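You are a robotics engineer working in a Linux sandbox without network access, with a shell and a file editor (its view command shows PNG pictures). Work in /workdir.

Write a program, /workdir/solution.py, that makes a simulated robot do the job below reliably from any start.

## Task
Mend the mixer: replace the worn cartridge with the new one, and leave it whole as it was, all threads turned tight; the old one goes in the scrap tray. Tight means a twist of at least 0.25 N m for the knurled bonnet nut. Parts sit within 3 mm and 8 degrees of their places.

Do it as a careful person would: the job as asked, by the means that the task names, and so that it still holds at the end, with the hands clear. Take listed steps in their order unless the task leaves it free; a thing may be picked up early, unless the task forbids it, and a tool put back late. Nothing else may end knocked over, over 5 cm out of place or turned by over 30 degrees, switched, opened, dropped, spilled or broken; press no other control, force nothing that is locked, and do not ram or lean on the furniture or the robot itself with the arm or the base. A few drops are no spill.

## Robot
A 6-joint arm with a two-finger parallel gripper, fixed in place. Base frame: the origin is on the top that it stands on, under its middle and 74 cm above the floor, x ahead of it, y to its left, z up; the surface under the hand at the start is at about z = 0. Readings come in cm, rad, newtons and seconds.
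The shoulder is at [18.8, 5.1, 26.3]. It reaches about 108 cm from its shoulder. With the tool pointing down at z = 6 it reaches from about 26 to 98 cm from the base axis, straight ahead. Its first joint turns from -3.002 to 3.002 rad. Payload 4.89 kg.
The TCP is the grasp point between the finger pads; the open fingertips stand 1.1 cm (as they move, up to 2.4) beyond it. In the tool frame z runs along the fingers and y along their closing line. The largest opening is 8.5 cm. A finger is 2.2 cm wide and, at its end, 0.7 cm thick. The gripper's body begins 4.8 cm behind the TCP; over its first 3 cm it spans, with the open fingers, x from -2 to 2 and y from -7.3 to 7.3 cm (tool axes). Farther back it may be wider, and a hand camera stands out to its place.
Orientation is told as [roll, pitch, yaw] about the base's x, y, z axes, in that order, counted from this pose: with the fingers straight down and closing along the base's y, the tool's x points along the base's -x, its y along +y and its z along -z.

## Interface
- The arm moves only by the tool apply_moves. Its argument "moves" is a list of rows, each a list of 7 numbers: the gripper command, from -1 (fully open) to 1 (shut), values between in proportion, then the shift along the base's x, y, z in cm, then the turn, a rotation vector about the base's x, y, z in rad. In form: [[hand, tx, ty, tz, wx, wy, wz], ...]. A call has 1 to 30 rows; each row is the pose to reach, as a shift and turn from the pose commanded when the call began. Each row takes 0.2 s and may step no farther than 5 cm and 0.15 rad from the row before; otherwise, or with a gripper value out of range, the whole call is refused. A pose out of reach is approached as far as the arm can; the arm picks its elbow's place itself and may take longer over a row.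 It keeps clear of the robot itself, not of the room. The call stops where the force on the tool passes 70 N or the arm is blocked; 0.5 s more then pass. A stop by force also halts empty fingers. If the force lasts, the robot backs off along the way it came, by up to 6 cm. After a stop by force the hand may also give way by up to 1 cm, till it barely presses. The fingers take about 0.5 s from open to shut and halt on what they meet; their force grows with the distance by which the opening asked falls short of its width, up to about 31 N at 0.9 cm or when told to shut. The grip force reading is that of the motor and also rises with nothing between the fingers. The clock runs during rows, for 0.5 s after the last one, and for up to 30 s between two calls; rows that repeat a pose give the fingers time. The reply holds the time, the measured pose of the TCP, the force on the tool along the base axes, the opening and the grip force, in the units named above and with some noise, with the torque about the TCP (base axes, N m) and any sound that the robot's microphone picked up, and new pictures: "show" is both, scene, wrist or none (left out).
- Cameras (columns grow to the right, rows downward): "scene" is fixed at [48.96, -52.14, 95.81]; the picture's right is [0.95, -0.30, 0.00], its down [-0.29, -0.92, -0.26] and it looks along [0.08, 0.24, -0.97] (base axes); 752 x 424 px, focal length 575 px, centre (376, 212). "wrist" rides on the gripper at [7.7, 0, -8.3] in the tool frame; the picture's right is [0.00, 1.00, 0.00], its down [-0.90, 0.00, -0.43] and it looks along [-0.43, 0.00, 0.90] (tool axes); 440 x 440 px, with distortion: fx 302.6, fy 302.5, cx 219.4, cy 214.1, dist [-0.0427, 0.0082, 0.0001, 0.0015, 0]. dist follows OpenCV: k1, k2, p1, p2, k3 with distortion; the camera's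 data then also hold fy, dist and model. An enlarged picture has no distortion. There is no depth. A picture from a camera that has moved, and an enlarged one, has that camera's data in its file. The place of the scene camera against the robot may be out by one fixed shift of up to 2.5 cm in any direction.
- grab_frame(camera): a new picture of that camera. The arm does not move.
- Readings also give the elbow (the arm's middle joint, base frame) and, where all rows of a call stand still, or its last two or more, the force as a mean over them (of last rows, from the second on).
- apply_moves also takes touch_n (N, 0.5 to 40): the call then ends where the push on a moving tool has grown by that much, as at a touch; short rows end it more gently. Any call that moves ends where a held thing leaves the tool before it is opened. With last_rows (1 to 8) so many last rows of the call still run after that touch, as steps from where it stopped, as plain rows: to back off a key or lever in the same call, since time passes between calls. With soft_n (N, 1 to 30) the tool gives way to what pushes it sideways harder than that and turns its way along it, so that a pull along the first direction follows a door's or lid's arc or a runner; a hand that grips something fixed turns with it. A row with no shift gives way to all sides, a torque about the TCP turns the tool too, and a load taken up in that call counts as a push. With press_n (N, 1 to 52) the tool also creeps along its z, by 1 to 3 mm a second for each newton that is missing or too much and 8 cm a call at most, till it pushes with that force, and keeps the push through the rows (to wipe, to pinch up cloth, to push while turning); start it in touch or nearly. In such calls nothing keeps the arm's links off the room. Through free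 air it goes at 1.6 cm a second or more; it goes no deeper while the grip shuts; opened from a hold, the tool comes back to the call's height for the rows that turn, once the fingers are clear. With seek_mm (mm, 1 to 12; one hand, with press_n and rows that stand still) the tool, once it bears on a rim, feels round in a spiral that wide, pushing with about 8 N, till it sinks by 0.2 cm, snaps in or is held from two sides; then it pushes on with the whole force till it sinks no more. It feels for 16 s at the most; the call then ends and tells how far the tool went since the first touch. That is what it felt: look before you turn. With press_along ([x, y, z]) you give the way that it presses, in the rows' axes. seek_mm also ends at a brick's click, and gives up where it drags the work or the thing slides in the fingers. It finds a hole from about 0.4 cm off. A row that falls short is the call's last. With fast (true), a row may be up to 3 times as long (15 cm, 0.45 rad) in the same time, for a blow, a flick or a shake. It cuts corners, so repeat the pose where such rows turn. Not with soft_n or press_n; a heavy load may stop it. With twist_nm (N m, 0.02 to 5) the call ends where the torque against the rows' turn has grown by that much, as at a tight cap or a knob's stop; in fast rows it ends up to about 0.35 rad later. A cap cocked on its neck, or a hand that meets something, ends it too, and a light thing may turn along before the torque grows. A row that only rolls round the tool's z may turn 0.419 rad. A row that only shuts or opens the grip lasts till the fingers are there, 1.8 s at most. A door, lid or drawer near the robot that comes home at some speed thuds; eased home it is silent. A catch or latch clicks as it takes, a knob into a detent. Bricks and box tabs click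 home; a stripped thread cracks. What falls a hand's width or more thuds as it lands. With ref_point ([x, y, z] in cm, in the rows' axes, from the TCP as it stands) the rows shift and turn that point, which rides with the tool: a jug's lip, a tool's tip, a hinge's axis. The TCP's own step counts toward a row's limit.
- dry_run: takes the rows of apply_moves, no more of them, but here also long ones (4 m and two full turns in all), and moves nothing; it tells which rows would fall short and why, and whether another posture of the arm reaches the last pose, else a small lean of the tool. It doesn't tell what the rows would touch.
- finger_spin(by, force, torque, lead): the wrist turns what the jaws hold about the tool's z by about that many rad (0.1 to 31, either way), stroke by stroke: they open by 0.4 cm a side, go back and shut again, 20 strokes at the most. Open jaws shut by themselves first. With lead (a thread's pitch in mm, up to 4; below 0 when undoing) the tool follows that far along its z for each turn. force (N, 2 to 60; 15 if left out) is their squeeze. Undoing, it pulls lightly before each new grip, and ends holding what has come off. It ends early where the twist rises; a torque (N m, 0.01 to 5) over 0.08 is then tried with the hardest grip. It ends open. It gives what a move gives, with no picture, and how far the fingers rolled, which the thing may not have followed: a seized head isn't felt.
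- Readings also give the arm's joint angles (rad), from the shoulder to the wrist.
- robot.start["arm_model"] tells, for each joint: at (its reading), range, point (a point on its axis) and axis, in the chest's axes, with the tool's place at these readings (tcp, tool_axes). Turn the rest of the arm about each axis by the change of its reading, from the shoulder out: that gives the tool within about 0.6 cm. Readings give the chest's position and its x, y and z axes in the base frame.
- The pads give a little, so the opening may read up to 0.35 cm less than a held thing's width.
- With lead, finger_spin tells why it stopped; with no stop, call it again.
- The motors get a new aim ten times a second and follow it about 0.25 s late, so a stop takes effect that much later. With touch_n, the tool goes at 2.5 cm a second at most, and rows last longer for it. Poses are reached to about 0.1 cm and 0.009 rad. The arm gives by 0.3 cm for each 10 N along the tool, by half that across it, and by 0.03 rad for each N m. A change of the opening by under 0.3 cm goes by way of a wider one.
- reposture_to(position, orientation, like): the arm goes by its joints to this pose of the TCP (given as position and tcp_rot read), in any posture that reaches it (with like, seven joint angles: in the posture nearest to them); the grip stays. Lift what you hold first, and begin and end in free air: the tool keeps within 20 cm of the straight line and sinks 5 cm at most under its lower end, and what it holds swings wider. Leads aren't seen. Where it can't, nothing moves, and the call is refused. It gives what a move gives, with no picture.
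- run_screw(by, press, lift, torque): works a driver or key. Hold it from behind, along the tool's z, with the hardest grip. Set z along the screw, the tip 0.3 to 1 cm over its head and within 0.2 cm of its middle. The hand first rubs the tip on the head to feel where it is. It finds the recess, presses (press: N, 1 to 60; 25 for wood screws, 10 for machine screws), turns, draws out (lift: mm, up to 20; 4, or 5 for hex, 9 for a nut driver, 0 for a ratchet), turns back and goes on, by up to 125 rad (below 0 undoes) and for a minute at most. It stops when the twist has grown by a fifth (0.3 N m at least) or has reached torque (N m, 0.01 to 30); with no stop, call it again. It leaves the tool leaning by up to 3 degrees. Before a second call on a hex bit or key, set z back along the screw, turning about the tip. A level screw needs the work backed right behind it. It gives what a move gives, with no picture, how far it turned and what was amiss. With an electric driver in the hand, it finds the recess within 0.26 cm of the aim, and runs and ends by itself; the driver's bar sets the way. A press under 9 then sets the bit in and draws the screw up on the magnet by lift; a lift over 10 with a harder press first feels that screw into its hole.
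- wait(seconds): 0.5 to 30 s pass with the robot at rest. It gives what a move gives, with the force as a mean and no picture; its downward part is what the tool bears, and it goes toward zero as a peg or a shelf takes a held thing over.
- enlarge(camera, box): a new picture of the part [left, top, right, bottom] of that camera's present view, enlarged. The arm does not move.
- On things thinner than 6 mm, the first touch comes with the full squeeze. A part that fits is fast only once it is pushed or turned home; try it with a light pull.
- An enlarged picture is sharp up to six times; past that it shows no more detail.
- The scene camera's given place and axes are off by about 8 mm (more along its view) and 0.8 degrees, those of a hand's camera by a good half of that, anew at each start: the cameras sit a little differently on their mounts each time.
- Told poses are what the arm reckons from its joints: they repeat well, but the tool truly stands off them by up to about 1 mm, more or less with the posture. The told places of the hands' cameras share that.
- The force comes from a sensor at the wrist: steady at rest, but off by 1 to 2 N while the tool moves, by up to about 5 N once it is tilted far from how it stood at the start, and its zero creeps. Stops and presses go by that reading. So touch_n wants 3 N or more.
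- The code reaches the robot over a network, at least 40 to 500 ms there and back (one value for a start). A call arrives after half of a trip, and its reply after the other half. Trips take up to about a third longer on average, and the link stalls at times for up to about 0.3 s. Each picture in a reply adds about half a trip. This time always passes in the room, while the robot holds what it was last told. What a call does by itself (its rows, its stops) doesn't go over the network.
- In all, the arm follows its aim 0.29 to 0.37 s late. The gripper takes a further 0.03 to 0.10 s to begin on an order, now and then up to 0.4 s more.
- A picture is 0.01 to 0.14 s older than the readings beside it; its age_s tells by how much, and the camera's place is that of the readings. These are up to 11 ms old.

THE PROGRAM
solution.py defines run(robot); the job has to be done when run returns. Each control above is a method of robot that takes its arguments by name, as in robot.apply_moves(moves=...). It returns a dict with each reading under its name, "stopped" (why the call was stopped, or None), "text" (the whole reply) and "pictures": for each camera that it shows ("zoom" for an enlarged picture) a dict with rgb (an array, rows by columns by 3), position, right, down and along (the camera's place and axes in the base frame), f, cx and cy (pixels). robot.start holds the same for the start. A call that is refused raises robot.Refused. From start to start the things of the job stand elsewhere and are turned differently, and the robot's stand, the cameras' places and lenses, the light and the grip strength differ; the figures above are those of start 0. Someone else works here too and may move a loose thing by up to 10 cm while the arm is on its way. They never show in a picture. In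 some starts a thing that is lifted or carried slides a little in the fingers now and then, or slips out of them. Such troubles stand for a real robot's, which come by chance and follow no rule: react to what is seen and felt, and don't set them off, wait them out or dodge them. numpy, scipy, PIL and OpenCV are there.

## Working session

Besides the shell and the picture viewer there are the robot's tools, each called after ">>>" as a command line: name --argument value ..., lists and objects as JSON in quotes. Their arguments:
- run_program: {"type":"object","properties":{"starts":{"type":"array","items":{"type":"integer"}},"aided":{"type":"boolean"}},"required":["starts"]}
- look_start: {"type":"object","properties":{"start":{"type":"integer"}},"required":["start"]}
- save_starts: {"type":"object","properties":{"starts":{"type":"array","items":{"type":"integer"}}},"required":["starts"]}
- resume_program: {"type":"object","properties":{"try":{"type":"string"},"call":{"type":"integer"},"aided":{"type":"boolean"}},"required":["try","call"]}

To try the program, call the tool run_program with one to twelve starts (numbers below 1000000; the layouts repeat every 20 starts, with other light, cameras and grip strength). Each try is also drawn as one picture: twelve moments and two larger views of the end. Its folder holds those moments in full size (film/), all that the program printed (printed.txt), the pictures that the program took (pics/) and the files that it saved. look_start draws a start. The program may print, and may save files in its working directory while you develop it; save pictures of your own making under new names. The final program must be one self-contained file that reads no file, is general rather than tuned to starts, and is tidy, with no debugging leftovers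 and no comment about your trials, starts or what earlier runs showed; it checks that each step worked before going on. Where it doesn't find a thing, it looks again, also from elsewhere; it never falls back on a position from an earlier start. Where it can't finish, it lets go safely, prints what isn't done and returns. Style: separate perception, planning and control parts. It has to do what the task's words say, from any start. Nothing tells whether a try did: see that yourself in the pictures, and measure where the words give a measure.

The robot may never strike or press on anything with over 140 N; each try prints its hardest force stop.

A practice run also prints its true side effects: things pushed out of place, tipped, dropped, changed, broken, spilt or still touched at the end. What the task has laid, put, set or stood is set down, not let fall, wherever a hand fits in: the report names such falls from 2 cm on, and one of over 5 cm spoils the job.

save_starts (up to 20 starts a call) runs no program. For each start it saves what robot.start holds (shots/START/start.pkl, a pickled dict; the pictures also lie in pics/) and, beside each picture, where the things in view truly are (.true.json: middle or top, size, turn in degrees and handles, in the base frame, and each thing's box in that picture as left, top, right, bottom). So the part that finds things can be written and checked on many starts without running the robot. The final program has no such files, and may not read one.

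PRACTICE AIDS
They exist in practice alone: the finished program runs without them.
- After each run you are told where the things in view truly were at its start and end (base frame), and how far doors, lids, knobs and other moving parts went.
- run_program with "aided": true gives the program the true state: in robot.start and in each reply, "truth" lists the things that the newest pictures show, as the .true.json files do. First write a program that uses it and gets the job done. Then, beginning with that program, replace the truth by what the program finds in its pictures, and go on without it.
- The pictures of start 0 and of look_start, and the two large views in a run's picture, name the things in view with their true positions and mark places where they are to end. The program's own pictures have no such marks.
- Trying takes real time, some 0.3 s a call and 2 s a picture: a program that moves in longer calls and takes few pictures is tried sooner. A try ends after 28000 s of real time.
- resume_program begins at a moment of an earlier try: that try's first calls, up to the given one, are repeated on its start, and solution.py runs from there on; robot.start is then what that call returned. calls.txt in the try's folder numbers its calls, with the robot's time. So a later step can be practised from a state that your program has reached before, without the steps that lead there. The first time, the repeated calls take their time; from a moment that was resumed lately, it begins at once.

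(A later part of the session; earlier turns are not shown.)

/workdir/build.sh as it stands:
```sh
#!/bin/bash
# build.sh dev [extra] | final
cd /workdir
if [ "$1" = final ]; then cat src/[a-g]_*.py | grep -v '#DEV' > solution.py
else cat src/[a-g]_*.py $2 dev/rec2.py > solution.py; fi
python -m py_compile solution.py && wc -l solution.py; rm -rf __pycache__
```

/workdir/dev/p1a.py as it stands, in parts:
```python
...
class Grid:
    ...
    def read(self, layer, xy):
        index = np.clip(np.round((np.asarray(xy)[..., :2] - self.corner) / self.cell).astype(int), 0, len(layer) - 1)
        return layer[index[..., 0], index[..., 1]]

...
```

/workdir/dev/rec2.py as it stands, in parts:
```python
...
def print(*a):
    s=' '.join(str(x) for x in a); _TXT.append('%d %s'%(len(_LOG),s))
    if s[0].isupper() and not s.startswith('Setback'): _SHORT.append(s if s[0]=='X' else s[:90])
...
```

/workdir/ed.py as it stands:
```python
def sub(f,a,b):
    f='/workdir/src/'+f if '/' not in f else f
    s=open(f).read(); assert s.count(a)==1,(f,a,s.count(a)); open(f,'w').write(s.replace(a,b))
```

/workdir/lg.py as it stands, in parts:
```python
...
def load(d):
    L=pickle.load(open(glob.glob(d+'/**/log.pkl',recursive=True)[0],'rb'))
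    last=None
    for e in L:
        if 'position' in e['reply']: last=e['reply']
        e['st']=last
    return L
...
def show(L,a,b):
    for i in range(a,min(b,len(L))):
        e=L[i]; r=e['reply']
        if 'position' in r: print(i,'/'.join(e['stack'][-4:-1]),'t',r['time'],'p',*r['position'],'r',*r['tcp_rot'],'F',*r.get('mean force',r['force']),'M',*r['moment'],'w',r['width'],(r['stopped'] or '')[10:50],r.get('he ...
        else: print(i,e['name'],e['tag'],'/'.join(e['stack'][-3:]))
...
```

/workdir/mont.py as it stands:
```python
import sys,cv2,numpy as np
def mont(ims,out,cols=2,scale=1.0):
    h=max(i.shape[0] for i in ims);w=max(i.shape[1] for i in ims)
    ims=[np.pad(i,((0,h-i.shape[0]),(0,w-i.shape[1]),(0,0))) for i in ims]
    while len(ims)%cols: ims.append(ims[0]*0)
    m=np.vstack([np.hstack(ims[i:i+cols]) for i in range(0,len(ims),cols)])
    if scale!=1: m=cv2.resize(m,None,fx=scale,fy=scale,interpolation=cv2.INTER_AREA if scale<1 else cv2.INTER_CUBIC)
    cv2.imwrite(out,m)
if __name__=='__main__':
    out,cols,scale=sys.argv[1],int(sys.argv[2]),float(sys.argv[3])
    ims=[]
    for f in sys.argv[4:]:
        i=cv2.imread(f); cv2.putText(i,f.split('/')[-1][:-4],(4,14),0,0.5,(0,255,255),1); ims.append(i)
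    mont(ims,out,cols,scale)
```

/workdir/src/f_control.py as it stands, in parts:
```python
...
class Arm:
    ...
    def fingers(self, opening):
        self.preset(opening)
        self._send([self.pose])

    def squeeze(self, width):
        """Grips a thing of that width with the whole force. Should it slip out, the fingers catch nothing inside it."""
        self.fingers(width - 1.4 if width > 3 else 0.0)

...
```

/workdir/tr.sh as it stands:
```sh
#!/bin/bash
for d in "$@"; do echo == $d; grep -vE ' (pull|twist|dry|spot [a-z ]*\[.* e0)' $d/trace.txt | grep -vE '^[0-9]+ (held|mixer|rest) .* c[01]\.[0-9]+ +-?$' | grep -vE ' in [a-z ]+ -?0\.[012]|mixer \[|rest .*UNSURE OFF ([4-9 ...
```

```bash
cd /workdir; ./tr.sh runs/018_* | grep -v 'slipped \.\| inj ' | cut -c1-120
```

```text
== runs/018_start41
46 mixer lever [ 26.54 -49.99 11.19] yaw -67.8 sl 55.1 e0.33 c0.96 UNSURE OFF 16.6 true [14.6, -59.3, 1.3] tilt 0
191 held nut [-0.14 -0. 2.47] yaw 111.8 sl 0.5 e0.87 c0.45 UNSURE 
423 dome: the fingers shut to 3.7 cm and not to 5.1 cm.
517 The mixer is mended.
== runs/018_start51
43 mixer lever [ 50.66 -28.97 11.61] yaw 39.6 sl 57.3 e0.30 c0.91 UNSURE OFF 17.7 true [39.0, -34.5, 1.3] tilt 0
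108 held dome [0.17 0.02 2.48] yaw -80.0 sl 0.3 e0.66 c0.98 OFF 0.3 true [37.0, -25.9, 17.3] tilt 4
177 held nut [-0. 0.05 2.31] yaw 147.5 sl 0.2 e0.86 c0.36 UNSURE 
379 in dome 1.65 []
435 The mixer is mended.
== runs/018_start60
45 mixer lever [ 55.07 -31.59 13.1 ] yaw -67.9 sl 75.9 e0.75 c0.93 OFF 0.4 true [55.2, -33.7, 10.5] tilt 75
46 righting 76 [ 55.1 -33. 14.1] [-87. 50. -20.]
109 held dome [ 0. -0.04 2.81] yaw -80.3 sl 0.1 e0.53 c0.93 OFF 0.1 true [54.9, -31.2, 13.9] tilt 6
114 held dome [ 0. -0.03 2.77] yaw -50.0 sl 0.2 e0.49 c0.93 UNSURE OFF 0.1 true [47.5, -43.7, 17.5] tilt 6
234 rest worn [ 76.26 -42.33 2.1 ] yaw -98.5 sl 91.4 e0.54 c0.99 OFF 0.3 true [73.1, -41.7, 2.2] tilt 90
264 new cartridge: the fingers shut to 0.0 cm and not to 0.9 cm.
271 rest new c [ 55.15 -20.1 1.78] yaw 80.1 sl 90.5 e0.07 c0.27 UNSURE OFF 2.6 true [53.9, -20.0, 3.3] tilt 0
480 The mixer is mended.
== runs/018_start63
166 nut: the fingers shut to 3.2 cm and not to 4.6 cm.
173 rest nut [ 5.75 -48.12 2.3 ] yaw 146.5 sl 90.0 e0.15 c0.53 UNSURE OFF 2.3 true [5.9, -49.2, 0.8] tilt 0
310 in new cartridge 2.56 []
498 in lever 1.53 []
509 The mixer is mended.
== runs/018_start64
42 mixer lever [ 44.38 -28.2 11.04] yaw 96.9 sl 77.0 e0.26 c0.94 UNSURE OFF 23.8 true [58.3, -44.4, 1.3] tilt 0
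153 righting 23 [ 44.3 -27.2 11.9] [100. 20. 0.]
302 in nut 1.03 []
451 The mixer is mended.
== runs/018_start72
46 mixer lever [ 47.02 -25.15 11.7 ] yaw 33.6 sl 59.1 e0.29 c0.96 UNSURE OFF 28.6 true [24.5, -12.0, 1.3] tilt 180
70 righting 179 [ 27.7 -14.1 3.2] [275. 50. -40.]
84 held lever [0.06 0.03 1.63] yaw -84.1 sl 86.3 e0.72 c0.67 OFF 0.3 true [32.6, -30.7, 8.2] tilt 90
97 righting 91 [ 31.5 -28.6 3.5] [189. -10. 70.]
275 held worn [-0.03 -0.01 6.37] yaw -80.8 sl 1.5 e0.62 c0.98 OFF 0.4 true [68.9, -38.2, 19.4] tilt 3
278 held worn [-0.03 0.06 6.36] yaw -80.8 sl 0.3 e0.51 c0.97 OFF 0.3 true [69.5, -38.6, 13.7] tilt 2
292 rest worn [ 69.51 -38.51 0.26] yaw 1.0 sl 0.2 e0.68 c0.88 OFF 0.3 true [69.5, -38.7, 3.7] tilt 0
307 new cartridge: the fingers shut to 0.0 cm and not to 0.9 cm.
374 in new cartridge 2.69 []
548 in lever 1.58 []
559 The mixer is mended.
== runs/018_start73
163 rest worn [ 62.33 -24.32 0.19] yaw 11.8 sl 0.3 e0.75 c0.95 OFF 0.4 true [62.4, -24.6, 3.7] tilt 0
181 new cartridge: the fingers shut to 0.0 cm and not to 0.9 cm.
421 The mixer is mended.
== runs/018_start74
192 held worn [ 0. -0.02 6.14] yaw -80.3 sl 0.3 e0.52 c0.93 OFF 0.5 true [48.0, -31.2, 14.4] tilt 4
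298 mixer new c [ 47.91 -31.25 6.69] yaw -80.0 sl 0.3 e0.52 c0.64 UNSURE 
351 in nut 0.44 []
440 in dome 1.62 []
478 The mixer is mended.
== runs/018_start75
45 mixer lever [ 40.91 -24.38 11.24] yaw 86.5 sl 77.5 e0.28 c0.95 UNSURE OFF 36.3 true [32.9, -57.1, 1.3] tilt 180
69 righting 179 [ 32.7 -53.7 3.5] [195. -30. 60.]
94 righting 90 [ 29.9 -41.2 3.4] [314. -10. 70.]
334 in new cartridge 2.59 []
538 The mixer is mended.
== runs/018_start76
44 mixer lever [ 50.62 -21.77 11.77] yaw 15.1 sl 60.9 e0.39 c0.90 UNSURE OFF 14.6 true [41.7, -24.8, 1.3] tilt 0
195 held worn [-0.09 -0.02 6.03] yaw -80.7 sl 5.1 e0.65 c0.98 OFF 0.3 true [73.0, -35.3, 20.3] tilt 2
300 in nut 0.33 []
424 in lever 1.49 []
435 The mixer is mended.
== runs/018_start77
126 righting 47 [ 40.7 -24.6 13.5] [ 69. -10. 40.]
439 The mixer is mended.
== runs/018_start78
359 in lever 1.54 []
370 The mixer is mended.
```

```bash
cd /workdir && python - <<'E'
from lg import *
L=load('runs/018_start64'); last=None
for i,e in enumerate(L):
    for t in e['reply'].get('truth') or []:
        if 'tray' in t['name'] and t.get('centre'):
            c=(t['centre'],t['yaw'])
            if c!=last: print(i,c,'/'.join(e['stack'][-5:-1])); last=c
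L=load('runs/018_start77')
for i,e in enumerate(L):
    if 'limit' in (e['reply'].get('stopped') or ''): print(i,e['reply']['stopped']); show(L,i-9,i+8); k=i
for i in range(k-25,k+10):
    for t in L[i]['reply'].get('truth') or []:
        if 'centre' in t and np.hypot(t['centre'][0]-40.9,t['centre'][1]+24.2)<5: print(i,t['name'],t['centre'],t['tilt'])
E
grep -n 'inj\|Setback' runs/018_start64/trace.txt runs/018_start77/trace.txt | cut -c1-120
```

```text
4 ([59.8, -36.9, 1.3], 153.0) study_mixer/fly/glide/_send
33 ([65.1, -32.9, 1.3], 117.0) move/try_move/glide/_send
48 stopped in row 1: the force on the tool passed its limit at 70 N (the readings are from after the stop); the commanded pose is now the measured one
39 try_move/glide/_send t 50.8 p 31.92 -36.53 2.51 r -0.002 0.0 -1.395 F 0.4 -0.5 -0.1 M 0.0 0.03 0.01 w 3.8  row 15: the force on the tool changed b 
40 release/fingers/_send t 51.9 p 31.92 -36.53 2.5 r -0.002 0.0 -1.395 F 0.1 -0.07 -0.08 M -0.01 -0.01 0.01 w 5.6  
41 try_move/glide/_send t 53.7 p 31.92 -36.47 7.52 r -0.002 0.0 -1.395 F 0.4 -0.6 -1.0 M 0.08 0.04 -0.02 w 5.6  
42 try_move/glide/_send t 55.4 p 31.9 -36.46 15.93 r -0.002 0.0 -1.395 F 0.3 -0.1 -0.7 M 0.01 0.02 -0.03 w 6.91  
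43 try_move/glide/_send t 57.4 p 40.97 -24.2 15.96 r -0.004 0.0 -1.395 F 0.0 -0.5 -0.4 M 0.05 -0.03 -0.01 w 6.91  
44 try_move/glide/_send t 60.7 p 40.97 -24.21 11.15 r -0.002 0.0 -1.395 F 0.0 -0.4 0.2 M 0.05 -0.02 0.01 w 6.91  
45 fetch/take_off/grasp t 61.7 p 40.96 -24.2 11.14 r -0.002 0.0 -1.395 F -0.1 -0.2 0.3 M 0.02 -0.02 0.01 w 6.91  
46 fetch/take_off/grasp t 62.6 p 40.86 -24.17 11.13 r -0.002 0.0 -1.395 F 0.2 -0.2 0.0 M 0.03 0.03 0.0 w 6.91  
47 fetch/take_off/grasp t 63.5 p 40.94 -24.23 11.13 r 0.005 -0.003 -1.394 F 0.0 -0.1 -0.3 M 0.02 -0.02 -0.01 w 6.91  
48 squeeze/fingers/_send t 64.4 p 40.89 -24.25 11.1 r 0.007 -0.003 -1.395 F -0.39 -0.72 -1.5 M 0.03 -0.01 -0.01 w 5.11  row 1: the force on the tool passed its pop
49 try_move/glide/_send t 67.0 p 40.88 -24.22 14.59 r -0.002 0.0 -1.395 F 0.0 -0.1 -0.8 M 0.0 0.0 -0.02 w 5.11  
50 enlarge  take_off/check_load/close_up
51 dry_run  <genexpr>/within_reach/would_arrive
52 try_move/glide/_send t 68.8 p 40.89 -24.22 18.64 r -0.002 0.0 -1.395 F -0.2 -0.4 -0.6 M 0.06 -0.04 -0.03 w 6.16  
53 try_move/glide/_send t 70.0 p 40.89 -24.23 18.65 r -0.002 0.0 -1.395 F -0.13 -0.36 -0.54 M 0.06 -0.05 -0.03 w 3.67  
54 travel/move/try_move t 72.0 p 40.89 -24.23 18.65 r -0.002 0.0 -1.395 F -0.12 -0.38 -0.58 M 0.07 0.02 -0.03 w 3.67  
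55 try_move/glide/_send t 73.8 p 40.86 -24.24 21.38 r -0.002 0.0 -1.395 F 0.2 -0.2 -0.9 M 0.02 0.04 -0.01 w 8.51  
23 chrome dome [40.9, -24.2, 10.0] 0
23 mixer lever [41.4, -27.4, 12.8] 0
24 chrome dome [40.9, -24.2, 10.0] 0
24 mixer lever [41.4, -27.4, 12.8] 0
25 chrome dome [40.9, -24.2, 10.0] 0
25 mixer lever [41.4, -27.4, 12.8] 0
26 chrome dome [40.9, -24.2, 10.0] 0
26 mixer lever [41.4, -27.4, 12.8] 0
27 chrome dome [40.9, -24.2, 10.0] 0
27 mixer lever [41.4, -27.4, 12.8] 0
28 chrome dome [40.9, -24.2, 10.0] 0
28 mixer lever [41.4, -27.4, 12.8] 0
29 chrome dome [40.9, -24.2, 10.0] 0
29 mixer lever [41.4, -27.4, 12.8] 0
30 chrome dome [40.9, -24.2, 10.0] 0
30 mixer lever [41.5, -27.4, 16.3] 0
31 knurled bonnet nut [40.9, -24.2, 9.6] 0
31 chrome dome [40.9, -24.2, 10.0] 0
31 mixer lever [41.5, -27.4, 16.3] 0
31 worn cartridge [40.9, -24.3, 10.1] 0
32 knurled bonnet nut [40.9, -24.2, 9.6] 0
32 chrome dome [40.9, -24.2, 10.0] 0
32 mixer lever [41.5, -27.4, 16.3] 0
32 worn cartridge [40.9, -24.3, 10.1] 0
33 knurled bonnet nut [40.9, -24.2, 9.6] 0
33 chrome dome [40.9, -24.2, 10.0] 0
33 mixer lever [41.5, -27.4, 17.6] 0
33 worn cartridge [40.9, -24.3, 10.1] 0
34 knurled bonnet nut [40.9, -24.2, 9.6] 0
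34 chrome dome [40.9, -24.2, 10.0] 0
34 worn cartridge [40.9, -24.3, 10.1] 0
35 knurled bonnet nut [40.9, -24.2, 9.6] 0
35 chrome dome [40.9, -24.2, 10.0] 0
35 worn cartridge [40.9, -24.3, 10.1] 0
36 chrome dome [40.9, -24.2, 10.0] 0
37 chrome dome [40.9, -24.2, 10.0] 0
38 chrome dome [40.9, -24.2, 10.0] 0
39 chrome dome [40.9, -24.2, 10.0] 0
40 chrome dome [40.9, -24.2, 10.0] 0
41 chrome dome [40.9, -24.2, 10.0] 0
42 chrome dome [40.9, -24.2, 10.0] 0
43 chrome dome [40.9, -24.2, 10.0] 0
44 chrome dome [40.9, -24.2, 10.0] 0
45 chrome dome [40.9, -24.2, 10.0] 0
46 chrome dome [40.9, -24.2, 10.0] 0
47 chrome dome [40.9, -24.2, 10.0] 0
48 chrome dome [40.9, -24.2, 10.0] 0
49 chrome dome [40.8, -24.1, 13.5] 0
50 knurled bonnet nut [40.9, -24.2, 9.6] 0
50 chrome dome [40.8, -24.2, 13.5] 0
50 worn cartridge [40.9, -24.3, 10.1] 0
51 knurled bonnet nut [40.9, -24.2, 9.6] 0
51 chrome dome [40.9, -24.2, 13.5] 0
51 worn cartridge [40.9, -24.3, 10.1] 0
52 knurled bonnet nut [40.9, -24.2, 9.6] 0
52 chrome dome [40.9, -24.0, 10.7] 14
52 worn cartridge [40.9, -24.3, 10.1] 0
53 knurled bonnet nut [40.9, -24.2, 9.6] 0
53 chrome dome [40.9, -24.0, 10.7] 14
53 worn cartridge [40.9, -24.3, 10.1] 0
54 knurled bonnet nut [40.9, -24.2, 9.6] 0
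54 chrome dome [40.9, -24.0, 10.7] 14
54 worn cartridge [40.9, -24.3, 10.1] 0
55 knurled bonnet nut [40.9, -24.2, 9.6] 0
55 chrome dome [40.9, -24.0, 10.7] 14
55 worn cartridge [40.9, -24.3, 10.1] 0
56 knurled bonnet nut [40.9, -24.2, 9.6] 0
56 chrome dome [40.9, -24.0, 10.7] 14
56 worn cartridge [40.9, -24.3, 10.1] 0
57 knurled bonnet nut [40.9, -24.2, 9.6] 0
57 chrome dome [40.9, -24.0, 10.7] 14
57 worn cartridge [40.9, -24.3, 10.1] 0
runs/018_start64/trace.txt:3:35 inj lever [ 44.4 -27.7  18.9] 0.0
runs/018_start64/trace.txt:4:36 Setback with the lever: it slipped out of the fingers.
runs/018_start64/trace.txt:20:144 inj nut [ 44.  -22.2  18.8] 5.6
runs/018_start64/trace.txt:21:145 Setback with the nut: it slipped out of the fingers.
runs/018_start64/trace.txt:27:211 inj worn cartridge [ 44.4 -27.7  15.4] 0.1
runs/018_start64/trace.txt:50:367 inj dome [ 30.4 -30.1   9.4] 14.2
runs/018_start64/trace.txt:51:368 Setback with the dome: it slipped out of the fingers.
runs/018_start64/trace.txt:57:420 inj lever [ 33.4 -39.8   7.7] 16.3
runs/018_start64/trace.txt:58:421 Setback with the lever: it slipped out of the fingers.
runs/018_start77/trace.txt:5:54 inj dome [ 40.9 -24.2  18.6] 0.1
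runs/018_start77/trace.txt:6:55 Setback with the dome: it slipped out of the fingers.
runs/018_start77/trace.txt:15:118 inj nut [ 38.9 -25.5  18.6] 2.4
runs/018_start77/trace.txt:16:119 Setback with the nut: it slipped out of the fingers.
runs/018_start77/trace.txt:24:182 inj worn cartridge [ 40.9 -24.2  18.9] 0.0
runs/018_start77/trace.txt:25:183 Setback with the worn cartridge: it slipped out of the fingers.
runs/018_start77/trace.txt:34:234 inj new cartridge [ 51.8 -17.1  14.2] 13.0
runs/018_start77/trace.txt:35:235 Setback with the new cartridge: it slipped out of the fingers.
runs/018_start77/trace.txt:47:363 inj dome [ 42.  -45.4   7.5] 21.2
runs/018_start77/trace.txt:48:364 Setback with the dome: it slipped out of the fingers.
runs/018_start77/trace.txt:54:408 inj lever [ 32.  -36.5   9.5] 15.2
runs/018_start77/trace.txt:55:409 Setback with the lever: it slipped out of the fingers.
```

```bash
cd /workdir && python - <<'E'
from ed import sub
sub('f_control.py','''        """Grips a thing of that width with the whole force. Should it slip out, the fingers catch nothing inside it."""
''','''        """Touches a thing of that width, then grips it with the whole force.

        Round a ring the fingers are told to shut no farther than that takes, so that they spare what is inside it.
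        """
        self.fingers(width)
''')
E
./build.sh dev
```

```text
1900 solution.py
```

>>> run_program --starts '[80,81,82,83,84,85,86,87,88,89,99,92]' --aided true

```text
start 80: the program ran to its end; ended at 647 s after 351 calls; force stops 0; side effects: none; picture: runs/019_start80/film.png
truly, at the start (base frame, cm): new cartridge middle [48.1, -21.9, 3.3], turned -80.0 degrees; chrome dome middle [55.0, -31.3, 10.0], turned 10.0 degrees; mixer lever middle [55.6, -34.5, 12.8], turned 10.0 degrees; scrap tray top [75.0, -40.5, 0.4], turned 24.0 degrees
truly, at the end (base frame, cm): chrome dome middle [55.0, -31.3, 10.0], turned 10.0 degrees; mixer lever middle [55.5, -34.5, 12.8], turned 9.0 degrees; worn cartridge middle [75.1, -40.5, 3.7], turned 10.0 degrees; mixer leaflet middle [77.5, -11.5, 13.3], turned -46.0 degrees; scrap tray middle [75.0, -40.5, 1.3], turned 24.0 degrees
The mixer is mended. cpu 53

start 81: the program ran to its end; ended at 618 s after 363 calls; force stops 0; side effects: none; picture: runs/019_start81/film.png
truly, at the start (base frame, cm): new cartridge middle [23.0, -72.1, 3.3], turned 137.0 degrees; chrome dome middle [26.8, -51.0, 10.0], turned -35.0 degrees; mixer lever middle [24.9, -53.7, 12.8], turned -35.0 degrees; scrap tray top [31.8, -76.5, 0.4], turned -90.0 degrees
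truly, at the end (base frame, cm): chrome dome middle [26.8, -51.0, 10.0], turned -35.0 degrees; mixer lever middle [24.9, -53.6, 12.8], turned -35.0 degrees; worn cartridge middle [31.8, -76.5, 3.7], turned -35.0 degrees; scrap tray top [31.8, -76.5, 0.4], turned -90.0 degrees; mixer leaflet middle [53.5, -60.5, 13.3], turned -104.0 degrees; scrap tray middle [31.8, -76.5, 1.3], turned -90.0 degrees
The mixer is mended. cpu 46

start 82: the program ran to its end; ended at 695 s after 341 calls; force stops 0; side effects: none; picture: runs/019_start82/film.png
truly, at the start (base frame, cm): new cartridge middle [53.2, -23.6, 3.3], turned -84.0 degrees; chrome dome middle [44.4, -13.6, 10.0], turned 10.0 degrees; mixer lever middle [45.0, -16.8, 12.8], turned 10.0 degrees; scrap tray top [67.8, -23.3, 0.4], turned 139.0 degrees; mixer leaflet middle [66.0, 4.9, 13.3], turned -39.0 degrees; fill valve leaflet middle [33.7, 36.5, 13.3], turned -45.0 degrees
truly, at the end (base frame, cm): chrome dome middle [44.4, -13.6, 10.0], turned 10.0 degrees; mixer lever middle [44.9, -16.8, 12.8], turned 10.0 degrees; worn cartridge middle [68.0, -23.3, 3.7], turned 10.0 degrees; scrap tray top [67.8, -23.3, 0.4], turned 139.0 degrees; mixer leaflet middle [66.0, 4.9, 13.3], turned -39.0 degrees; scrap tray middle [67.8, -23.3, 1.3], turned 139.0 degrees
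The mixer is mended. cpu 48

start 83: the program ran to its end; ended at 550 s after 328 calls; force stops 0; side effects: none; picture: runs/019_start83/film.png
truly, at the start (base frame, cm): new cartridge middle [10.0, -31.3, 3.3], turned -26.0 degrees; chrome dome middle [26.8, -36.0, 10.0], turned -35.0 degrees; mixer lever middle [24.9, -38.7, 12.8], turned -35.0 degrees; scrap tray top [38.4, -39.4, 0.4], turned 81.0 degrees; fill valve leaflet middle [54.7, 7.0, 13.3], turned -90.0 degrees; black float middle [38.3, 6.5, 2.2], turned -90.0 degrees; mixer leaflet middle [57.0, -50.6, 13.3], turned -89.0 degrees; scrap tray middle [38.4, -39.4, 1.3], turned 81.0 degrees
truly, at the end (base frame, cm): chrome dome middle [26.8, -36.0, 10.0], turned -35.0 degrees; mixer lever middle [24.9, -38.6, 12.8], turned -35.0 degrees; worn cartridge middle [38.3, -39.6, 3.7], turned -35.0 degrees; scrap tray top [38.4, -39.4, 0.4], turned 81.0 degrees; scrap tray middle [38.4, -39.4, 1.3], turned 81.0 degrees; mixer leaflet middle [57.0, -50.6, 13.3], turned -89.0 degrees
The mixer is mended. cpu 41

start 84: the program ran to its end; ended at 620 s after 328 calls; force stops 0; side effects: none; picture: runs/019_start84/film.png
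truly, at the start (base frame, cm): new cartridge middle [54.8, -22.8, 3.3], turned -162.0 degrees; chrome dome middle [44.4, -27.7, 10.0], turned 10.0 degrees; mixer lever middle [45.0, -30.9, 12.8], turned 10.0 degrees; scrap tray top [59.8, -36.9, 0.4], turned 153.0 degrees; mixer leaflet middle [67.6, -9.6, 13.3], turned -49.0 degrees; scrap tray middle [59.8, -36.9, 1.3], turned 153.0 degrees
truly, at the end (base frame, cm): chrome dome middle [44.4, -27.7, 10.0], turned 10.0 degrees; mixer lever middle [44.9, -30.9, 12.8], turned 9.0 degrees; worn cartridge middle [59.9, -37.0, 3.7], turned 10.0 degrees; scrap tray top [59.8, -36.9, 0.4], turned 153.0 degrees; scrap tray middle [59.8, -36.9, 1.3], turned 153.0 degrees; mixer leaflet middle [67.6, -9.6, 13.3], turned -49.0 degrees
The mixer is mended. cpu 46

start 85: the program ran to its end; ended at 606 s after 335 calls; force stops 0; side effects: none; picture: runs/019_start85/film.png
truly, at the start (base frame, cm): new cartridge middle [59.0, -19.5, 3.3], turned 88.0 degrees; chrome dome middle [47.9, -10.0, 10.0], turned 10.0 degrees; mixer lever middle [48.5, -13.2, 12.8], turned 10.0 degrees; scrap tray top [69.5, -24.5, 0.4], turned -45.0 degrees
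truly, at the end (base frame, cm): chrome dome middle [47.9, -10.0, 10.0], turned 10.0 degrees; mixer lever middle [48.5, -13.2, 12.8], turned 11.0 degrees; worn cartridge middle [69.5, -24.6, 3.7], turned 10.0 degrees; scrap tray top [69.5, -24.5, 0.4], turned -45.0 degrees; mixer leaflet middle [79.3, -3.9, 13.3], turned -60.0 degrees; scrap tray middle [69.5, -24.5, 1.3], turned -45.0 degrees
The mixer is mended. cpu 54

start 86: the program ran to its end; ended at 563 s after 315 calls; force stops 0; side effects: none; picture: runs/019_start86/film.png
truly, at the start (base frame, cm): new cartridge middle [57.8, -32.7, 3.3], turned -174.0 degrees; chrome dome middle [47.9, -24.2, 10.0], turned 10.0 degrees; mixer lever middle [48.5, -27.4, 12.8], turned 10.0 degrees; scrap tray top [69.5, -38.7, 0.4], turned -45.0 degrees
truly, at the end (base frame, cm): chrome dome middle [47.9, -24.2, 10.0], turned 10.0 degrees; mixer lever middle [48.6, -27.4, 12.8], turned 11.0 degrees; worn cartridge middle [69.4, -38.8, 3.7], turned 10.0 degrees; scrap tray top [69.5, -38.7, 0.4], turned -45.0 degrees; mixer leaflet middle [67.8, -8.0, 13.3], turned -47.0 degrees; scrap tray middle [69.5, -38.7, 1.3], turned -45.0 degrees
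The mixer is mended. cpu 47

start 87: the program ran to its end; ended at 555 s after 323 calls; force stops 0; side effects: none; picture: runs/019_start87/film.png
truly, at the start (base frame, cm): new cartridge middle [63.5, -15.8, 3.3], turned -74.0 degrees; chrome dome middle [55.0, -24.2, 10.0], turned 10.0 degrees; mixer lever middle [55.6, -27.4, 12.8], turned 10.0 degrees; scrap tray top [69.1, -30.8, 0.4], turned 4.0 degrees; fill valve leaflet middle [44.3, 25.9, 13.3], turned -45.0 degrees; black float middle [33.1, 14.0, 2.2], turned -45.0 degrees; yellow lock ring middle [28.1, 7.6, 0.7], turned -45.0 degrees; mixer leaflet middle [80.3, -7.6, 13.3], turned -41.0 degrees
truly, at the end (base frame, cm): chrome dome middle [55.0, -24.2, 10.0], turned 10.0 degrees; mixer lever middle [55.5, -27.4, 12.8], turned 9.0 degrees; worn cartridge middle [69.0, -30.7, 3.7], turned 10.0 degrees; scrap tray top [69.1, -30.8, 0.4], turned 4.0 degrees; scrap tray middle [69.1, -30.8, 1.3], turned 4.0 degrees; mixer leaflet middle [80.3, -7.6, 13.3], turned -41.0 degrees
The mixer is mended. cpu 48

start 88: the program ran to its end; ended at 643 s after 331 calls; force stops 0; side effects: none; picture: runs/019_start88/film.png
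truly, at the start (base frame, cm): new cartridge middle [39.3, 4.2, 3.3], turned -74.0 degrees; chrome dome middle [40.9, -10.0, 10.0], turned 10.0 degrees; mixer lever middle [41.4, -13.3, 12.8], turned 10.0 degrees; scrap tray top [62.4, -24.5, 0.4], turned -45.0 degrees; mixer leaflet middle [67.3, 3.5, 13.3], turned -50.0 degrees
truly, at the end (base frame, cm): chrome dome middle [40.9, -10.0, 10.0], turned 10.0 degrees; mixer lever middle [41.4, -13.3, 12.8], turned 10.0 degrees; worn cartridge middle [62.4, -24.5, 3.7], turned 10.0 degrees; scrap tray top [62.4, -24.6, 0.4], turned -45.0 degrees; mixer leaflet middle [67.3, 3.5, 13.3], turned -50.0 degrees; scrap tray middle [62.4, -24.6, 1.3], turned -45.0 degrees
The mixer is mended. cpu 49

start 89: the program ran to its end; ended at 551 s after 330 calls; force stops 0; side effects: none; picture: runs/019_start89/film.png
truly, at the start (base frame, cm): new cartridge middle [49.7, -26.5, 3.3], turned 30.0 degrees; chrome dome middle [40.9, -10.0, 10.0], turned 10.0 degrees; mixer lever middle [41.4, -13.2, 12.8], turned 10.0 degrees; scrap tray top [54.1, -9.4, 0.4], turned -164.0 degrees; mixer leaflet middle [66.7, 5.0, 13.3], turned -46.0 degrees; scrap tray middle [54.1, -9.4, 1.3], turned -164.0 degrees
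truly, at the end (base frame, cm): chrome dome middle [40.9, -10.0, 10.0], turned 10.0 degrees; mixer lever middle [41.4, -13.2, 12.8], turned 9.0 degrees; worn cartridge middle [54.2, -9.3, 3.7], turned 10.0 degrees; scrap tray top [54.1, -9.4, 0.4], turned -164.0 degrees; scrap tray middle [54.1, -9.4, 1.3], turned -164.0 degrees; mixer leaflet middle [66.7, 5.0, 13.3], turned -46.0 degrees
The mixer is mended. cpu 46

start 99: the program ran to its end; ended at 583 s after 328 calls; force stops 0; side effects: none; picture: runs/019_start99/film.png
truly, at the start (base frame, cm): new cartridge middle [55.5, -38.7, 3.3], turned -4.0 degrees; chrome dome middle [40.9, -24.2, 10.0], turned 10.0 degrees; mixer lever middle [41.4, -27.4, 12.8], turned 10.0 degrees; scrap tray top [63.9, -32.5, 0.4], turned -59.0 degrees; mixer leaflet middle [72.7, -15.5, 13.3], turned -41.0 degrees; fill valve leaflet middle [30.2, 25.9, 13.3], turned -45.0 degrees
truly, at the end (base frame, cm): chrome dome middle [40.9, -24.2, 10.0], turned 10.0 degrees; mixer lever middle [41.4, -27.4, 12.8], turned 9.0 degrees; worn cartridge middle [64.0, -32.4, 3.7], turned 10.0 degrees; scrap tray top [63.9, -32.5, 0.4], turned -59.0 degrees; scrap tray middle [63.9, -32.5, 1.3], turned -59.0 degrees; mixer leaflet middle [72.7, -15.5, 13.3], turned -41.0 degrees
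The mixer is mended. cpu 41

start 92: the program ran to its end; ended at 694 s after 304 calls; force stops 0; side effects: none; picture: runs/019_start92/film.png
truly, at the start (base frame, cm): new cartridge middle [59.5, -32.3, 3.3], turned -131.0 degrees; chrome dome middle [47.9, -24.2, 10.0], turned 10.0 degrees; mixer lever middle [48.5, -27.4, 12.8], turned 10.0 degrees; scrap tray top [69.5, -38.7, 0.4], turned -45.0 degrees; mixer leaflet middle [77.4, -16.5, 13.3], turned -45.0 degrees; scrap tray middle [69.5, -38.7, 1.3], turned -45.0 degrees
truly, at the end (base frame, cm): chrome dome middle [47.9, -24.2, 10.0], turned 10.0 degrees; mixer lever middle [48.5, -27.4, 12.8], turned 10.0 degrees; worn cartridge middle [69.4, -38.7, 3.7], turned 10.0 degrees; scrap tray top [69.5, -38.7, 0.4], turned -45.0 degrees; mixer leaflet middle [77.4, -16.5, 13.3], turned -45.0 degrees; scrap tray middle [69.5, -38.7, 1.3], turned -45.0 degrees
The mixer is mended. cpu 49
```

```bash
cd /workdir && cat > ck.py <<'E'
from lg import *
import sys,re
for d in sorted(glob.glob('runs/'+sys.argv[1])):
    L=load(d); last={}; first={}
    for e in L:
        for t in e['reply'].get('truth') or []:
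            if 'centre' in t: last[t['name']]=t; first.setdefault(t['name'],t)
    def df(a,b=None):
        x,y=last[a],first[b or a]; return '%.1f/%d'%(np.linalg.norm(np.subtract(x['centre'],y['centre'])),(x['yaw']-y['yaw']+180)%360-180)
    tw=re.findall(r'twist (\S+)',open(d+'/trace.txt').read())
    snd=sorted({w for e in L for w in re.findall('[a-z]+',str(e['reply'].get('heard') or ''))}-{'snap','pop'})
    F=max(np.linalg.norm(e['reply']['force']) for e in L if 'force' in e['reply']); M=max(abs(e['reply']['moment'][2]) for e in L if 'force' in e['reply'])
    print(d[9:],'new',df('new cartridge','worn cartridge'),'nut',df('knurled bonnet nut'),'dome',df('chrome dome'),'lever',df('mixer lever'),'tw',*tw[-2:],'F %d M %.2f'%(F,M),*snd)
E
python ck.py '01[89]*'; ./tr.sh runs/019_* | grep -v mended | cut -c1-120
```

```text
start41 new 0.1/0 nut 0.0/75 dome 0.0/-4 lever 0.1/1 tw 0.39 0.43 F 10 M 0.76 thud
start51 new 0.1/0 nut 0.0/-113 dome 0.0/0 lever 0.0/0 tw 0.45 0.4 F 11 M 0.57
start60 new 0.1/0 nut 0.0/-48 dome 0.0/0 lever 0.0/0 tw 0.57 0.59 F 13 M 0.70
start63 new 0.1/0 nut 0.0/45 dome 0.0/0 lever 0.1/0 tw 0.52 0.49 F 11 M 0.56
start64 new 0.1/0 nut 0.0/-61 dome 0.0/0 lever 0.1/2 tw 0.35 0.43 F 12 M 0.52
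start72 new 0.1/1 nut 0.0/-48 dome 0.0/0 lever 0.1/-2 tw 0.73 0.85 F 10 M 0.93
start73 new 0.1/0 nut 0.0/66 dome 0.0/0 lever 0.1/2 tw 0.37 0.58 F 12 M 0.61
start74 new 0.1/0 nut 0.0/-15 dome 0.0/0 lever 0.1/1 tw 0.31 0.43 F 10 M 0.49 thud
start75 new 0.1/2 nut 0.0/-177 dome 0.0/0 lever 0.0/0 tw 0.37 0.54 F 11 M 0.55
start76 new 0.1/1 nut 0.0/-48 dome 0.0/0 lever 0.0/-1 tw 0.47 0.53 F 12 M 0.54 thud
start77 new 0.1/0 nut 0.0/63 dome 0.0/0 lever 0.1/1 tw 0.47 0.41 F 14 M 0.49
start78 new 0.1/0 nut 0.0/-4 dome 0.0/1 lever 0.1/-1 tw 0.44 0.49 F 12 M 0.50
start80 new 0.1/1 nut 0.0/-44 dome 0.0/0 lever 0.1/-1 tw 0.33 0.41 F 10 M 0.41
start81 new 0.1/0 nut 0.0/108 dome 0.0/0 lever 0.1/0 tw 0.37 0.39 F 12 M 0.61
start82 new 0.1/-2 nut 0.0/-170 dome 0.0/0 lever 0.1/0 tw 0.53 0.54 F 11 M 0.50
start83 new 0.1/0 nut 0.0/67 dome 0.0/0 lever 0.1/0 tw 0.6 0.81 F 11 M 0.85
start84 new 0.1/0 nut 0.0/62 dome 0.0/0 lever 0.1/-1 tw 0.31 0.58 F 12 M 0.63
start85 new 0.1/2 nut 0.0/44 dome 0.0/0 lever 0.0/1 tw 0.35 0.61 F 12 M 0.63
start86 new 0.1/0 nut 0.0/40 dome 0.0/0 lever 0.1/1 tw 0.65 0.63 F 9 M 0.65
start87 new 0.1/0 nut 0.0/-49 dome 0.0/0 lever 0.1/-1 tw 0.62 0.41 F 11 M 0.61
start88 new 0.1/2 nut 0.0/-91 dome 0.0/0 lever 0.0/0 tw 0.32 0.49 F 13 M 0.52
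start89 new 0.1/0 nut 0.0/87 dome 0.0/0 lever 0.0/-1 tw 0.39 0.68 F 12 M 0.67
start92 new 0.1/0 nut 0.0/-70 dome 0.0/0 lever 0.0/0 tw 0.53 0.46 F 11 M 0.55
start99 new 0.1/-1 nut 0.0/66 dome 0.0/0 lever 0.0/-1 tw 0.35 0.39 F 11 M 0.53
== runs/019_start80
145 rest worn [ 75.13 -40.28 0.28] yaw 11.3 sl 0.2 e0.68 c0.87 OFF 0.3 true [75.1, -40.5, 3.7] tilt 0
177 in new cartridge 2.74 []
212 nut: it slipped .
== runs/019_start81
143 rest worn [ 31.99 -76.38 0.19] yaw -30.4 sl 0.3 e0.64 c0.98 OFF 0.4 true [31.8, -76.5, 3.7] tilt 0
172 in new cartridge 2.62 []
199 nut: the fingers shut to 3.2 cm and not to 4.6 cm.
== runs/019_start82
213 in nut 0.33 []
297 in dome 1.65 []
329 in lever 1.72 []
== runs/019_start83
148 rest worn [ 38.43 -39.49 0.26] yaw -32.0 sl 0.4 e0.70 c0.99 OFF 0.3 true [38.3, -39.6, 3.7] tilt 0
== runs/019_start84
316 in lever 1.55 []
== runs/019_start85
148 rest worn [ 69.37 -24.39 0.17] yaw 11.9 sl 0.3 e0.73 c0.98 OFF 0.4 true [69.5, -24.6, 3.7] tilt 0
179 in new cartridge 2.77 []
== runs/019_start86
107 spot refused [ 49. -44.7 2.4]
143 rest worn [ 69.51 -38.57 0.14] yaw 7.7 sl 0.1 e0.69 c0.90 OFF 0.5 true [69.4, -38.8, 3.7] tilt 0
== runs/019_start87
== runs/019_start88
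174 in new cartridge 2.71 []
319 in lever 1.57 []
== runs/019_start89
== runs/019_start92
143 rest worn [ 69.4 -38.46 0.27] yaw 8.1 sl 0.1 e0.72 c0.85 OFF 0.3 true [69.4, -38.7, 3.7] tilt 0
== runs/019_start99
50 dome: it slipped .
153 rest worn [ 64.03 -32.18 0.28] yaw 8.3 sl 0.2 e0.75 c0.87 OFF 0.3 true [64.0, -32.4, 3.7] tilt 0
179 held new c [-0. 0.04 7.86] yaw -80.4 sl 0.4 e0.92 c0.78 OFF 0.3 true [40.9, -24.4, 16.0] tilt 0
184 in new cartridge 2.52 []
185 held new c [-0. 0.02 7.85] yaw -80.3 sl 0.4 e0.91 c0.80 OFF 0.3 true [40.9, -24.4, 12.9] tilt 0
```

```bash
cd /workdir && python - <<'E'
from lg import *
L=load('runs/019_start99')
i=[k for k,e in enumerate(L) if '_holds_twist' in e['stack']]; show(L,i[0]-7,i[-1]+3)
j=[k for k,e in enumerate(L) if 'unscrew' in e['stack']]; show(L,j[0]-1,j[0]+1)
print(i,j[0],len(L))
E
head -5 runs/019_start99/calls.txt; wc -l runs/019_start99/calls.txt
cat > solution.py <<'E'
def run(robot):
    out=[]
    for k in range(22):
        r=robot.apply_moves(moves=[[0.25,0,0,0,0,0,0.02]]*3)
        out.append('%.2f'%r['moment'][2])
    print(robot.start['width'],robot.start['position'],robot.start['moment'][2],'|',*out)
E
```

```text
241 screw_on/_stroke/glide t 452.6 p 40.88 -24.14 11.16 r -0.002 0.0 2.908 F 0.2 -1.3 0.0 M 0.33 -0.16 -0.53 w 4.6  row 21: the torque grew by the amount a 
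242 screw_on/_regrip/fingers t 454.3 p 40.88 -24.14 11.15 r -0.003 0.0 2.923 F -0.3 0.1 -0.4 M -0.04 -0.05 -0.02 w 6.04  
243 screw_on/_regrip/glide t 455.3 p 40.88 -24.14 11.15 r -0.003 0.0 2.923 F -0.3 -0.3 -0.2 M 0.02 -0.06 -0.03 w 6.04  
244 _regrip/roll/glide t 457.6 p 40.88 -24.14 11.15 r 0.002 0.0 -0.703 F -0.1 -0.2 -0.7 M 0.02 -0.01 -0.01 w 6.08  
245 _regrip/roll/glide t 459.8 p 40.88 -24.13 11.12 r 0.004 -0.002 1.945 F -0.1 0.3 0.0 M -0.05 -0.02 -0.02 w 6.08  
246 _regrip/squeeze/fingers t 461.0 p 40.87 -24.13 11.13 r 0.004 -0.002 1.944 F -0.41 0.1 0.32 M 0.0 0.02 0.0 w 4.68  
247 _regrip/squeeze/fingers t 462.9 p 40.86 -24.13 11.13 r 0.005 -0.003 1.944 F -3.35 -0.67 0.97 M -0.22 0.43 0.17 w 4.68  
248 screw_on/_holds_twist/glide t 464.3 p 40.87 -24.17 11.13 r 0.002 -0.002 1.92 F -3.7 -2.54 -0.13 M 0.04 -0.08 0.25 w 4.68  
249 screw_on/_holds_twist/glide t 465.7 p 40.91 -24.21 11.14 r 0.002 -0.002 1.878 F -4.23 -2.94 0.22 M 0.07 -0.33 0.17 w 4.68  
250 screw_on/_holds_twist/glide t 467.1 p 40.89 -24.17 11.15 r 0.004 0.0 1.838 F -3.97 -2.78 0.2 M 0.1 -0.26 0.23 w 4.68  
251 screw_on/_holds_twist/glide t 468.5 p 40.9 -24.2 11.14 r 0.004 0.0 1.793 F -4.27 -2.12 0.22 M -0.06 0.19 0.12 w 4.64  
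252 screw_on/_holds_twist/glide t 469.9 p 40.9 -24.22 11.14 r 0.002 0.002 1.752 F -4.17 -3.78 0.04 M -0.12 0.11 0.33 w 4.64  
253 screw_on/_holds_twist/glide t 471.4 p 40.89 -24.18 11.14 r 0.003 0.005 1.726 F -4.27 -3.12 -0.03 M 0.05 0.0 0.37 w 4.6  
254 fit/release/fingers t 473.0 p 40.89 -24.18 11.13 r 0.004 0.005 1.721 F -0.33 -0.32 -0.44 M 0.04 -0.04 -0.01 w 6.48  
255 move/try_move/glide t 474.8 p 40.97 -24.11 16.21 r 0.002 0.004 1.707 F -0.2 0.1 -0.4 M -0.03 -0.03 -0.03 w 6.48  
77 grasp/squeeze/fingers t 122.7 p 40.89 -24.17 11.23 r -0.002 0.002 -1.4 F -3.02 -1.03 0.51 M -0.2 0.12 0.08 w 4.6  
78 unscrew/_stroke/glide t 128.5 p 40.87 -24.11 11.27 r 0.0 0.002 1.573 F -4.5 -0.8 0.5 M 0.12 0.06 -0.06 w 4.6  
[248, 249, 250, 251, 252, 253] 78 329
1 0.2 s grab_frame
2 0.5 s grab_frame
3 3.2 s apply_moves
4 6.3 s apply_moves
5 6.4 s grab_frame
328 runs/019_start99/calls.txt
```

>>> resume_program --try "runs/019_start99" --call 253 --aided true

```text
start 99: the program ran to its end; ended at 503 s after 22 calls; force stops 0; side effects: mx nut is still touched; picture: runs/020_start99/film.png
truly, at the start (base frame, cm): new cartridge middle [55.5, -38.7, 3.3], turned -4.0 degrees; chrome dome middle [40.9, -24.2, 10.0], turned 10.0 degrees; mixer lever middle [41.4, -27.4, 12.8], turned 10.0 degrees; scrap tray top [63.9, -32.5, 0.4], turned -59.0 degrees; mixer leaflet middle [72.7, -15.5, 13.3], turned -41.0 degrees; fill valve leaflet middle [30.2, 25.9, 13.3], turned -45.0 degrees
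truly, at the end (base frame, cm): new cartridge middle [40.9, -24.3, 10.1], turned 10.0 degrees; knurled bonnet nut middle [40.9, -24.2, 9.6], turned 99.0 degrees; chrome dome middle [41.4, -45.2, 1.2], turned 11.0 degrees; mixer lever middle [31.9, -38.7, 1.3], turned 10.0 degrees; worn cartridge middle [64.0, -32.4, 3.7], turned 10.0 degrees; scrap tray top [63.9, -32.5, 0.4], turned -59.0 degrees; scrap tray middle [63.9, -32.5, 1.3], turned -59.0 degrees; mixer leaflet middle [72.7, -15.5, 13.3], turned -41.0 degrees
4.6 [40.89, -24.19, 11.14] 0.37 | -0.37 -0.32 -0.45 -0.26 -0.02 0.11 -0.28 0.22 0.05 0.05 0.13 -0.12 -0.09 -0.03 0.02 -0.03 0.00 0.02 -0.03 -0.06 0.03 -0.01
```

>>> resume_program --try "runs/019_start99" --call 77 --aided true

```text
start 99: the program ran to its end; ended at 154 s after 22 calls; force stops 0; side effects: mx nut is still touched; picture: runs/021_start99/film.png
truly, at the start (base frame, cm): new cartridge middle [55.5, -38.7, 3.3], turned -4.0 degrees; chrome dome middle [40.9, -24.2, 10.0], turned 10.0 degrees; mixer lever middle [41.4, -27.4, 12.8], turned 10.0 degrees; scrap tray top [63.9, -32.5, 0.4], turned -59.0 degrees; mixer leaflet middle [72.7, -15.5, 13.3], turned -41.0 degrees; fill valve leaflet middle [30.2, 25.9, 13.3], turned -45.0 degrees
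truly, at the end (base frame, cm): new cartridge middle [55.5, -38.7, 3.3], turned -4.0 degrees; knurled bonnet nut middle [40.9, -24.2, 9.6], turned 35.0 degrees; chrome dome middle [41.4, -45.2, 1.2], turned 11.0 degrees; mixer lever middle [31.9, -38.7, 1.3], turned 10.0 degrees; worn cartridge middle [40.9, -24.3, 10.1], turned 10.0 degrees; scrap tray top [63.9, -32.5, 0.4], turned -59.0 degrees; scrap tray middle [63.9, -32.5, 1.3], turned -59.0 degrees; mixer leaflet middle [72.7, -15.5, 13.3], turned -41.0 degrees
4.6 [40.88, -24.15, 11.21] 0.08 | -0.08 -0.04 0.03 -0.05 0.04 0.02 -0.06 0.03 0.03 -0.02 0.02 -0.03 0.04 -0.01 -0.07 0.04 -0.03 -0.07 -0.06 0.02 0.03 0.02
```

```bash
cd /workdir && cat > solution.py <<'E'
import math
def run(robot):
    def nut(r): return [t['yaw'] for t in r['truth'] if 'bonnet' in t['name']]
    for k in range(34):
        r=robot.apply_moves(moves=[[0.25,0,0,0,0,0,-0.03]]*3)
        w=[robot.wait(seconds=s) for s in (0.5,0.5,0.5,2)]
        print(round(math.degrees(r['tcp_rot'][2]),1),nut(r),r['moment'][2],[x['moment'][2] for x in w],r['width'],r.get('heard') or '')
    print(w[-1]['text'])
E
```

```text
(no output)
```

>>> resume_program --try "runs/019_start99" --call 247 --aided true

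```text
start 99: the program ran to its end; ended at 720 s after 170 calls; force stops 0; side effects: mx nut is still touched; picture: runs/022_start99/film.png
truly, at the start (base frame, cm): new cartridge middle [55.5, -38.7, 3.3], turned -4.0 degrees; chrome dome middle [40.9, -24.2, 10.0], turned 10.0 degrees; mixer lever middle [41.4, -27.4, 12.8], turned 10.0 degrees; scrap tray top [63.9, -32.5, 0.4], turned -59.0 degrees; mixer leaflet middle [72.7, -15.5, 13.3], turned -41.0 degrees; fill valve leaflet middle [30.2, 25.9, 13.3], turned -45.0 degrees
truly, at the end (base frame, cm): new cartridge middle [40.9, -24.3, 10.1], turned 9.0 degrees; knurled bonnet nut middle [40.9, -24.2, 9.6], turned 6.0 degrees; chrome dome middle [41.4, -45.2, 1.2], turned 11.0 degrees; mixer lever middle [31.9, -38.7, 1.3], turned 10.0 degrees; worn cartridge middle [64.0, -32.4, 3.7], turned 10.0 degrees; scrap tray top [63.9, -32.5, 0.4], turned -59.0 degrees; scrap tray middle [63.9, -32.5, 1.3], turned -59.0 degrees; mixer leaflet middle [72.7, -15.5, 13.3], turned -41.0 degrees
85.5 [62.0] 0.0 [0.0, -0.01, 0.01, -0.03] 4.6 
84.0 [61.0] 0.02 [-0.02, 0.0, 0.02, -0.02] 4.6 
82.1 [59.0] 0.02 [0.0, -0.03, -0.01, 0.01] 4.6 
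80.6 [57.0] 0.02 [0.0, 0.01, -0.01, -0.01] 4.6 
78.7 [55.0] 0.04 [-0.01, -0.01, -0.01, -0.02] 4.6 
77.1 [54.0] 0.01 [0.01, -0.01, 0.01, -0.02] 4.6 
75.4 [52.0] 0.01 [0.0, -0.03, -0.01, -0.02] 4.6 
73.6 [50.0] -0.01 [-0.01, -0.01, -0.02, -0.02] 4.6 
72.0 [49.0] 0.02 [-0.02, 0.0, -0.03, -0.05] 4.6 
70.3 [47.0] -0.05 [0.0, -0.06, -0.01, -0.06] 4.6 
68.4 [45.0] 0.0 [0.02, 0.0, 0.02, -0.03] 4.6 
66.7 [43.0] 0.04 [0.02, -0.01, -0.01, -0.02] 4.6 
65.1 [42.0] 0.0 [0.02, 0.0, -0.05, 0.0] 4.6 
63.3 [40.0] 0.02 [0.02, -0.01, 0.02, -0.04] 4.6 
61.6 [38.0] 0.0 [0.0, 0.03, -0.01, 0.0] 4.6 
59.9 [37.0] 0.0 [0.01, -0.02, 0.02, -0.04] 4.6 
58.4 [35.0] 0.02 [0.0, -0.01, -0.01, -0.01] 4.6 
56.5 [33.0] -0.01 [-0.01, 0.0, 0.01, -0.04] 4.6 
54.8 [32.0] 0.0 [0.02, 0.0, 0.02, 0.0] 4.6 
52.9 [30.0] 0.02 [0.0, -0.01, -0.03, 0.01] 4.6 
51.4 [28.0] 0.0 [-0.03, -0.05, -0.05, -0.04] 4.6 
49.3 [26.0] -0.04 [-0.02, -0.04, -0.02, 0.0] 4.6 
47.8 [25.0] 0.01 [0.02, -0.02, -0.05, -0.03] 4.6 
46.3 [23.0] 0.02 [-0.02, -0.05, 0.0, 0.04] 4.6 
44.2 [21.0] 0.03 [0.02, -0.02, 0.01, -0.02] 4.6 
42.6 [20.0] 0.01 [0.0, -0.06, -0.01, 0.02] 4.6 
41.2 [18.0] 0.04 [-0.01, 0.02, 0.01, -0.03] 4.6 
39.1 [16.0] 0.01 [0.0, 0.02, -0.02, -0.06] 4.6 
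37.7 [15.0] 0.02 [0.01, 0.01, -0.01, -0.06] 4.6 
35.6 [13.0] 0.01 [0.02, 0.02, 0.01, -0.06] 4.6 
34.1 [11.0] 0.03 [0.02, -0.04, -0.05, 0.01] 4.6 
32.3 [9.0] 0.04 [0.01, 0.0, -0.06, 0.0] 4.6 
30.6 [8.0] 0.02 [-0.02, -0.06, 0.01, -0.06] 4.6 
29.1 [6.0] -0.02 [0.03, 0.01, 0.0, 0.01] 4.6 
time: 720.3
position: [40.91, -24.13, 11.19]
tcp_rot: [0.004, 0.009, 0.508]
force: [-2.9, -1.5, -0.4]
mean force: [-4.11, -1.25, 0.52]
moment: [-0.24, -0.02, 0.01]
width: 4.6
finger_force: 37.4
joint angles: [-0.922, 0.201, 0.0, 2.346, 2.543, 1.58, -1.428]
elbow: [11.7, -6.41, 67.9]
chest position: [-0.0, 0.0, 26.29]
chest axes: [[1.0, 0.0, 0.0], [0.0, 1.0, 0.0], [0.0, 0.0, 1.0]]
```

```bash
cd /workdir && cat > solution.py <<'E'
import math
def run(robot):
    def nut(r): return [t['yaw'] for t in r['truth'] if 'bonnet' in t['name']]
    print(robot.start['tcp_rot'],nut(robot.start))
    robot.apply_moves(moves=[[0.25,0,0,0,0,0,0.1*k] for k in range(1,6)])
    for k in range(36):
        r=robot.apply_moves(moves=[[0.25,0,0,0,0,0,-0.04]]*3)
        w=[robot.wait(seconds=s) for s in (0.5,0.5,0.5,0.5,0.5)]
        print(round(math.degrees(r['tcp_rot'][2]),1),*nut(r),r['moment'][2],[x['moment'][2] for x in w],r['width'],r.get('heard') or '')
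E
```

```text
(no output)
```

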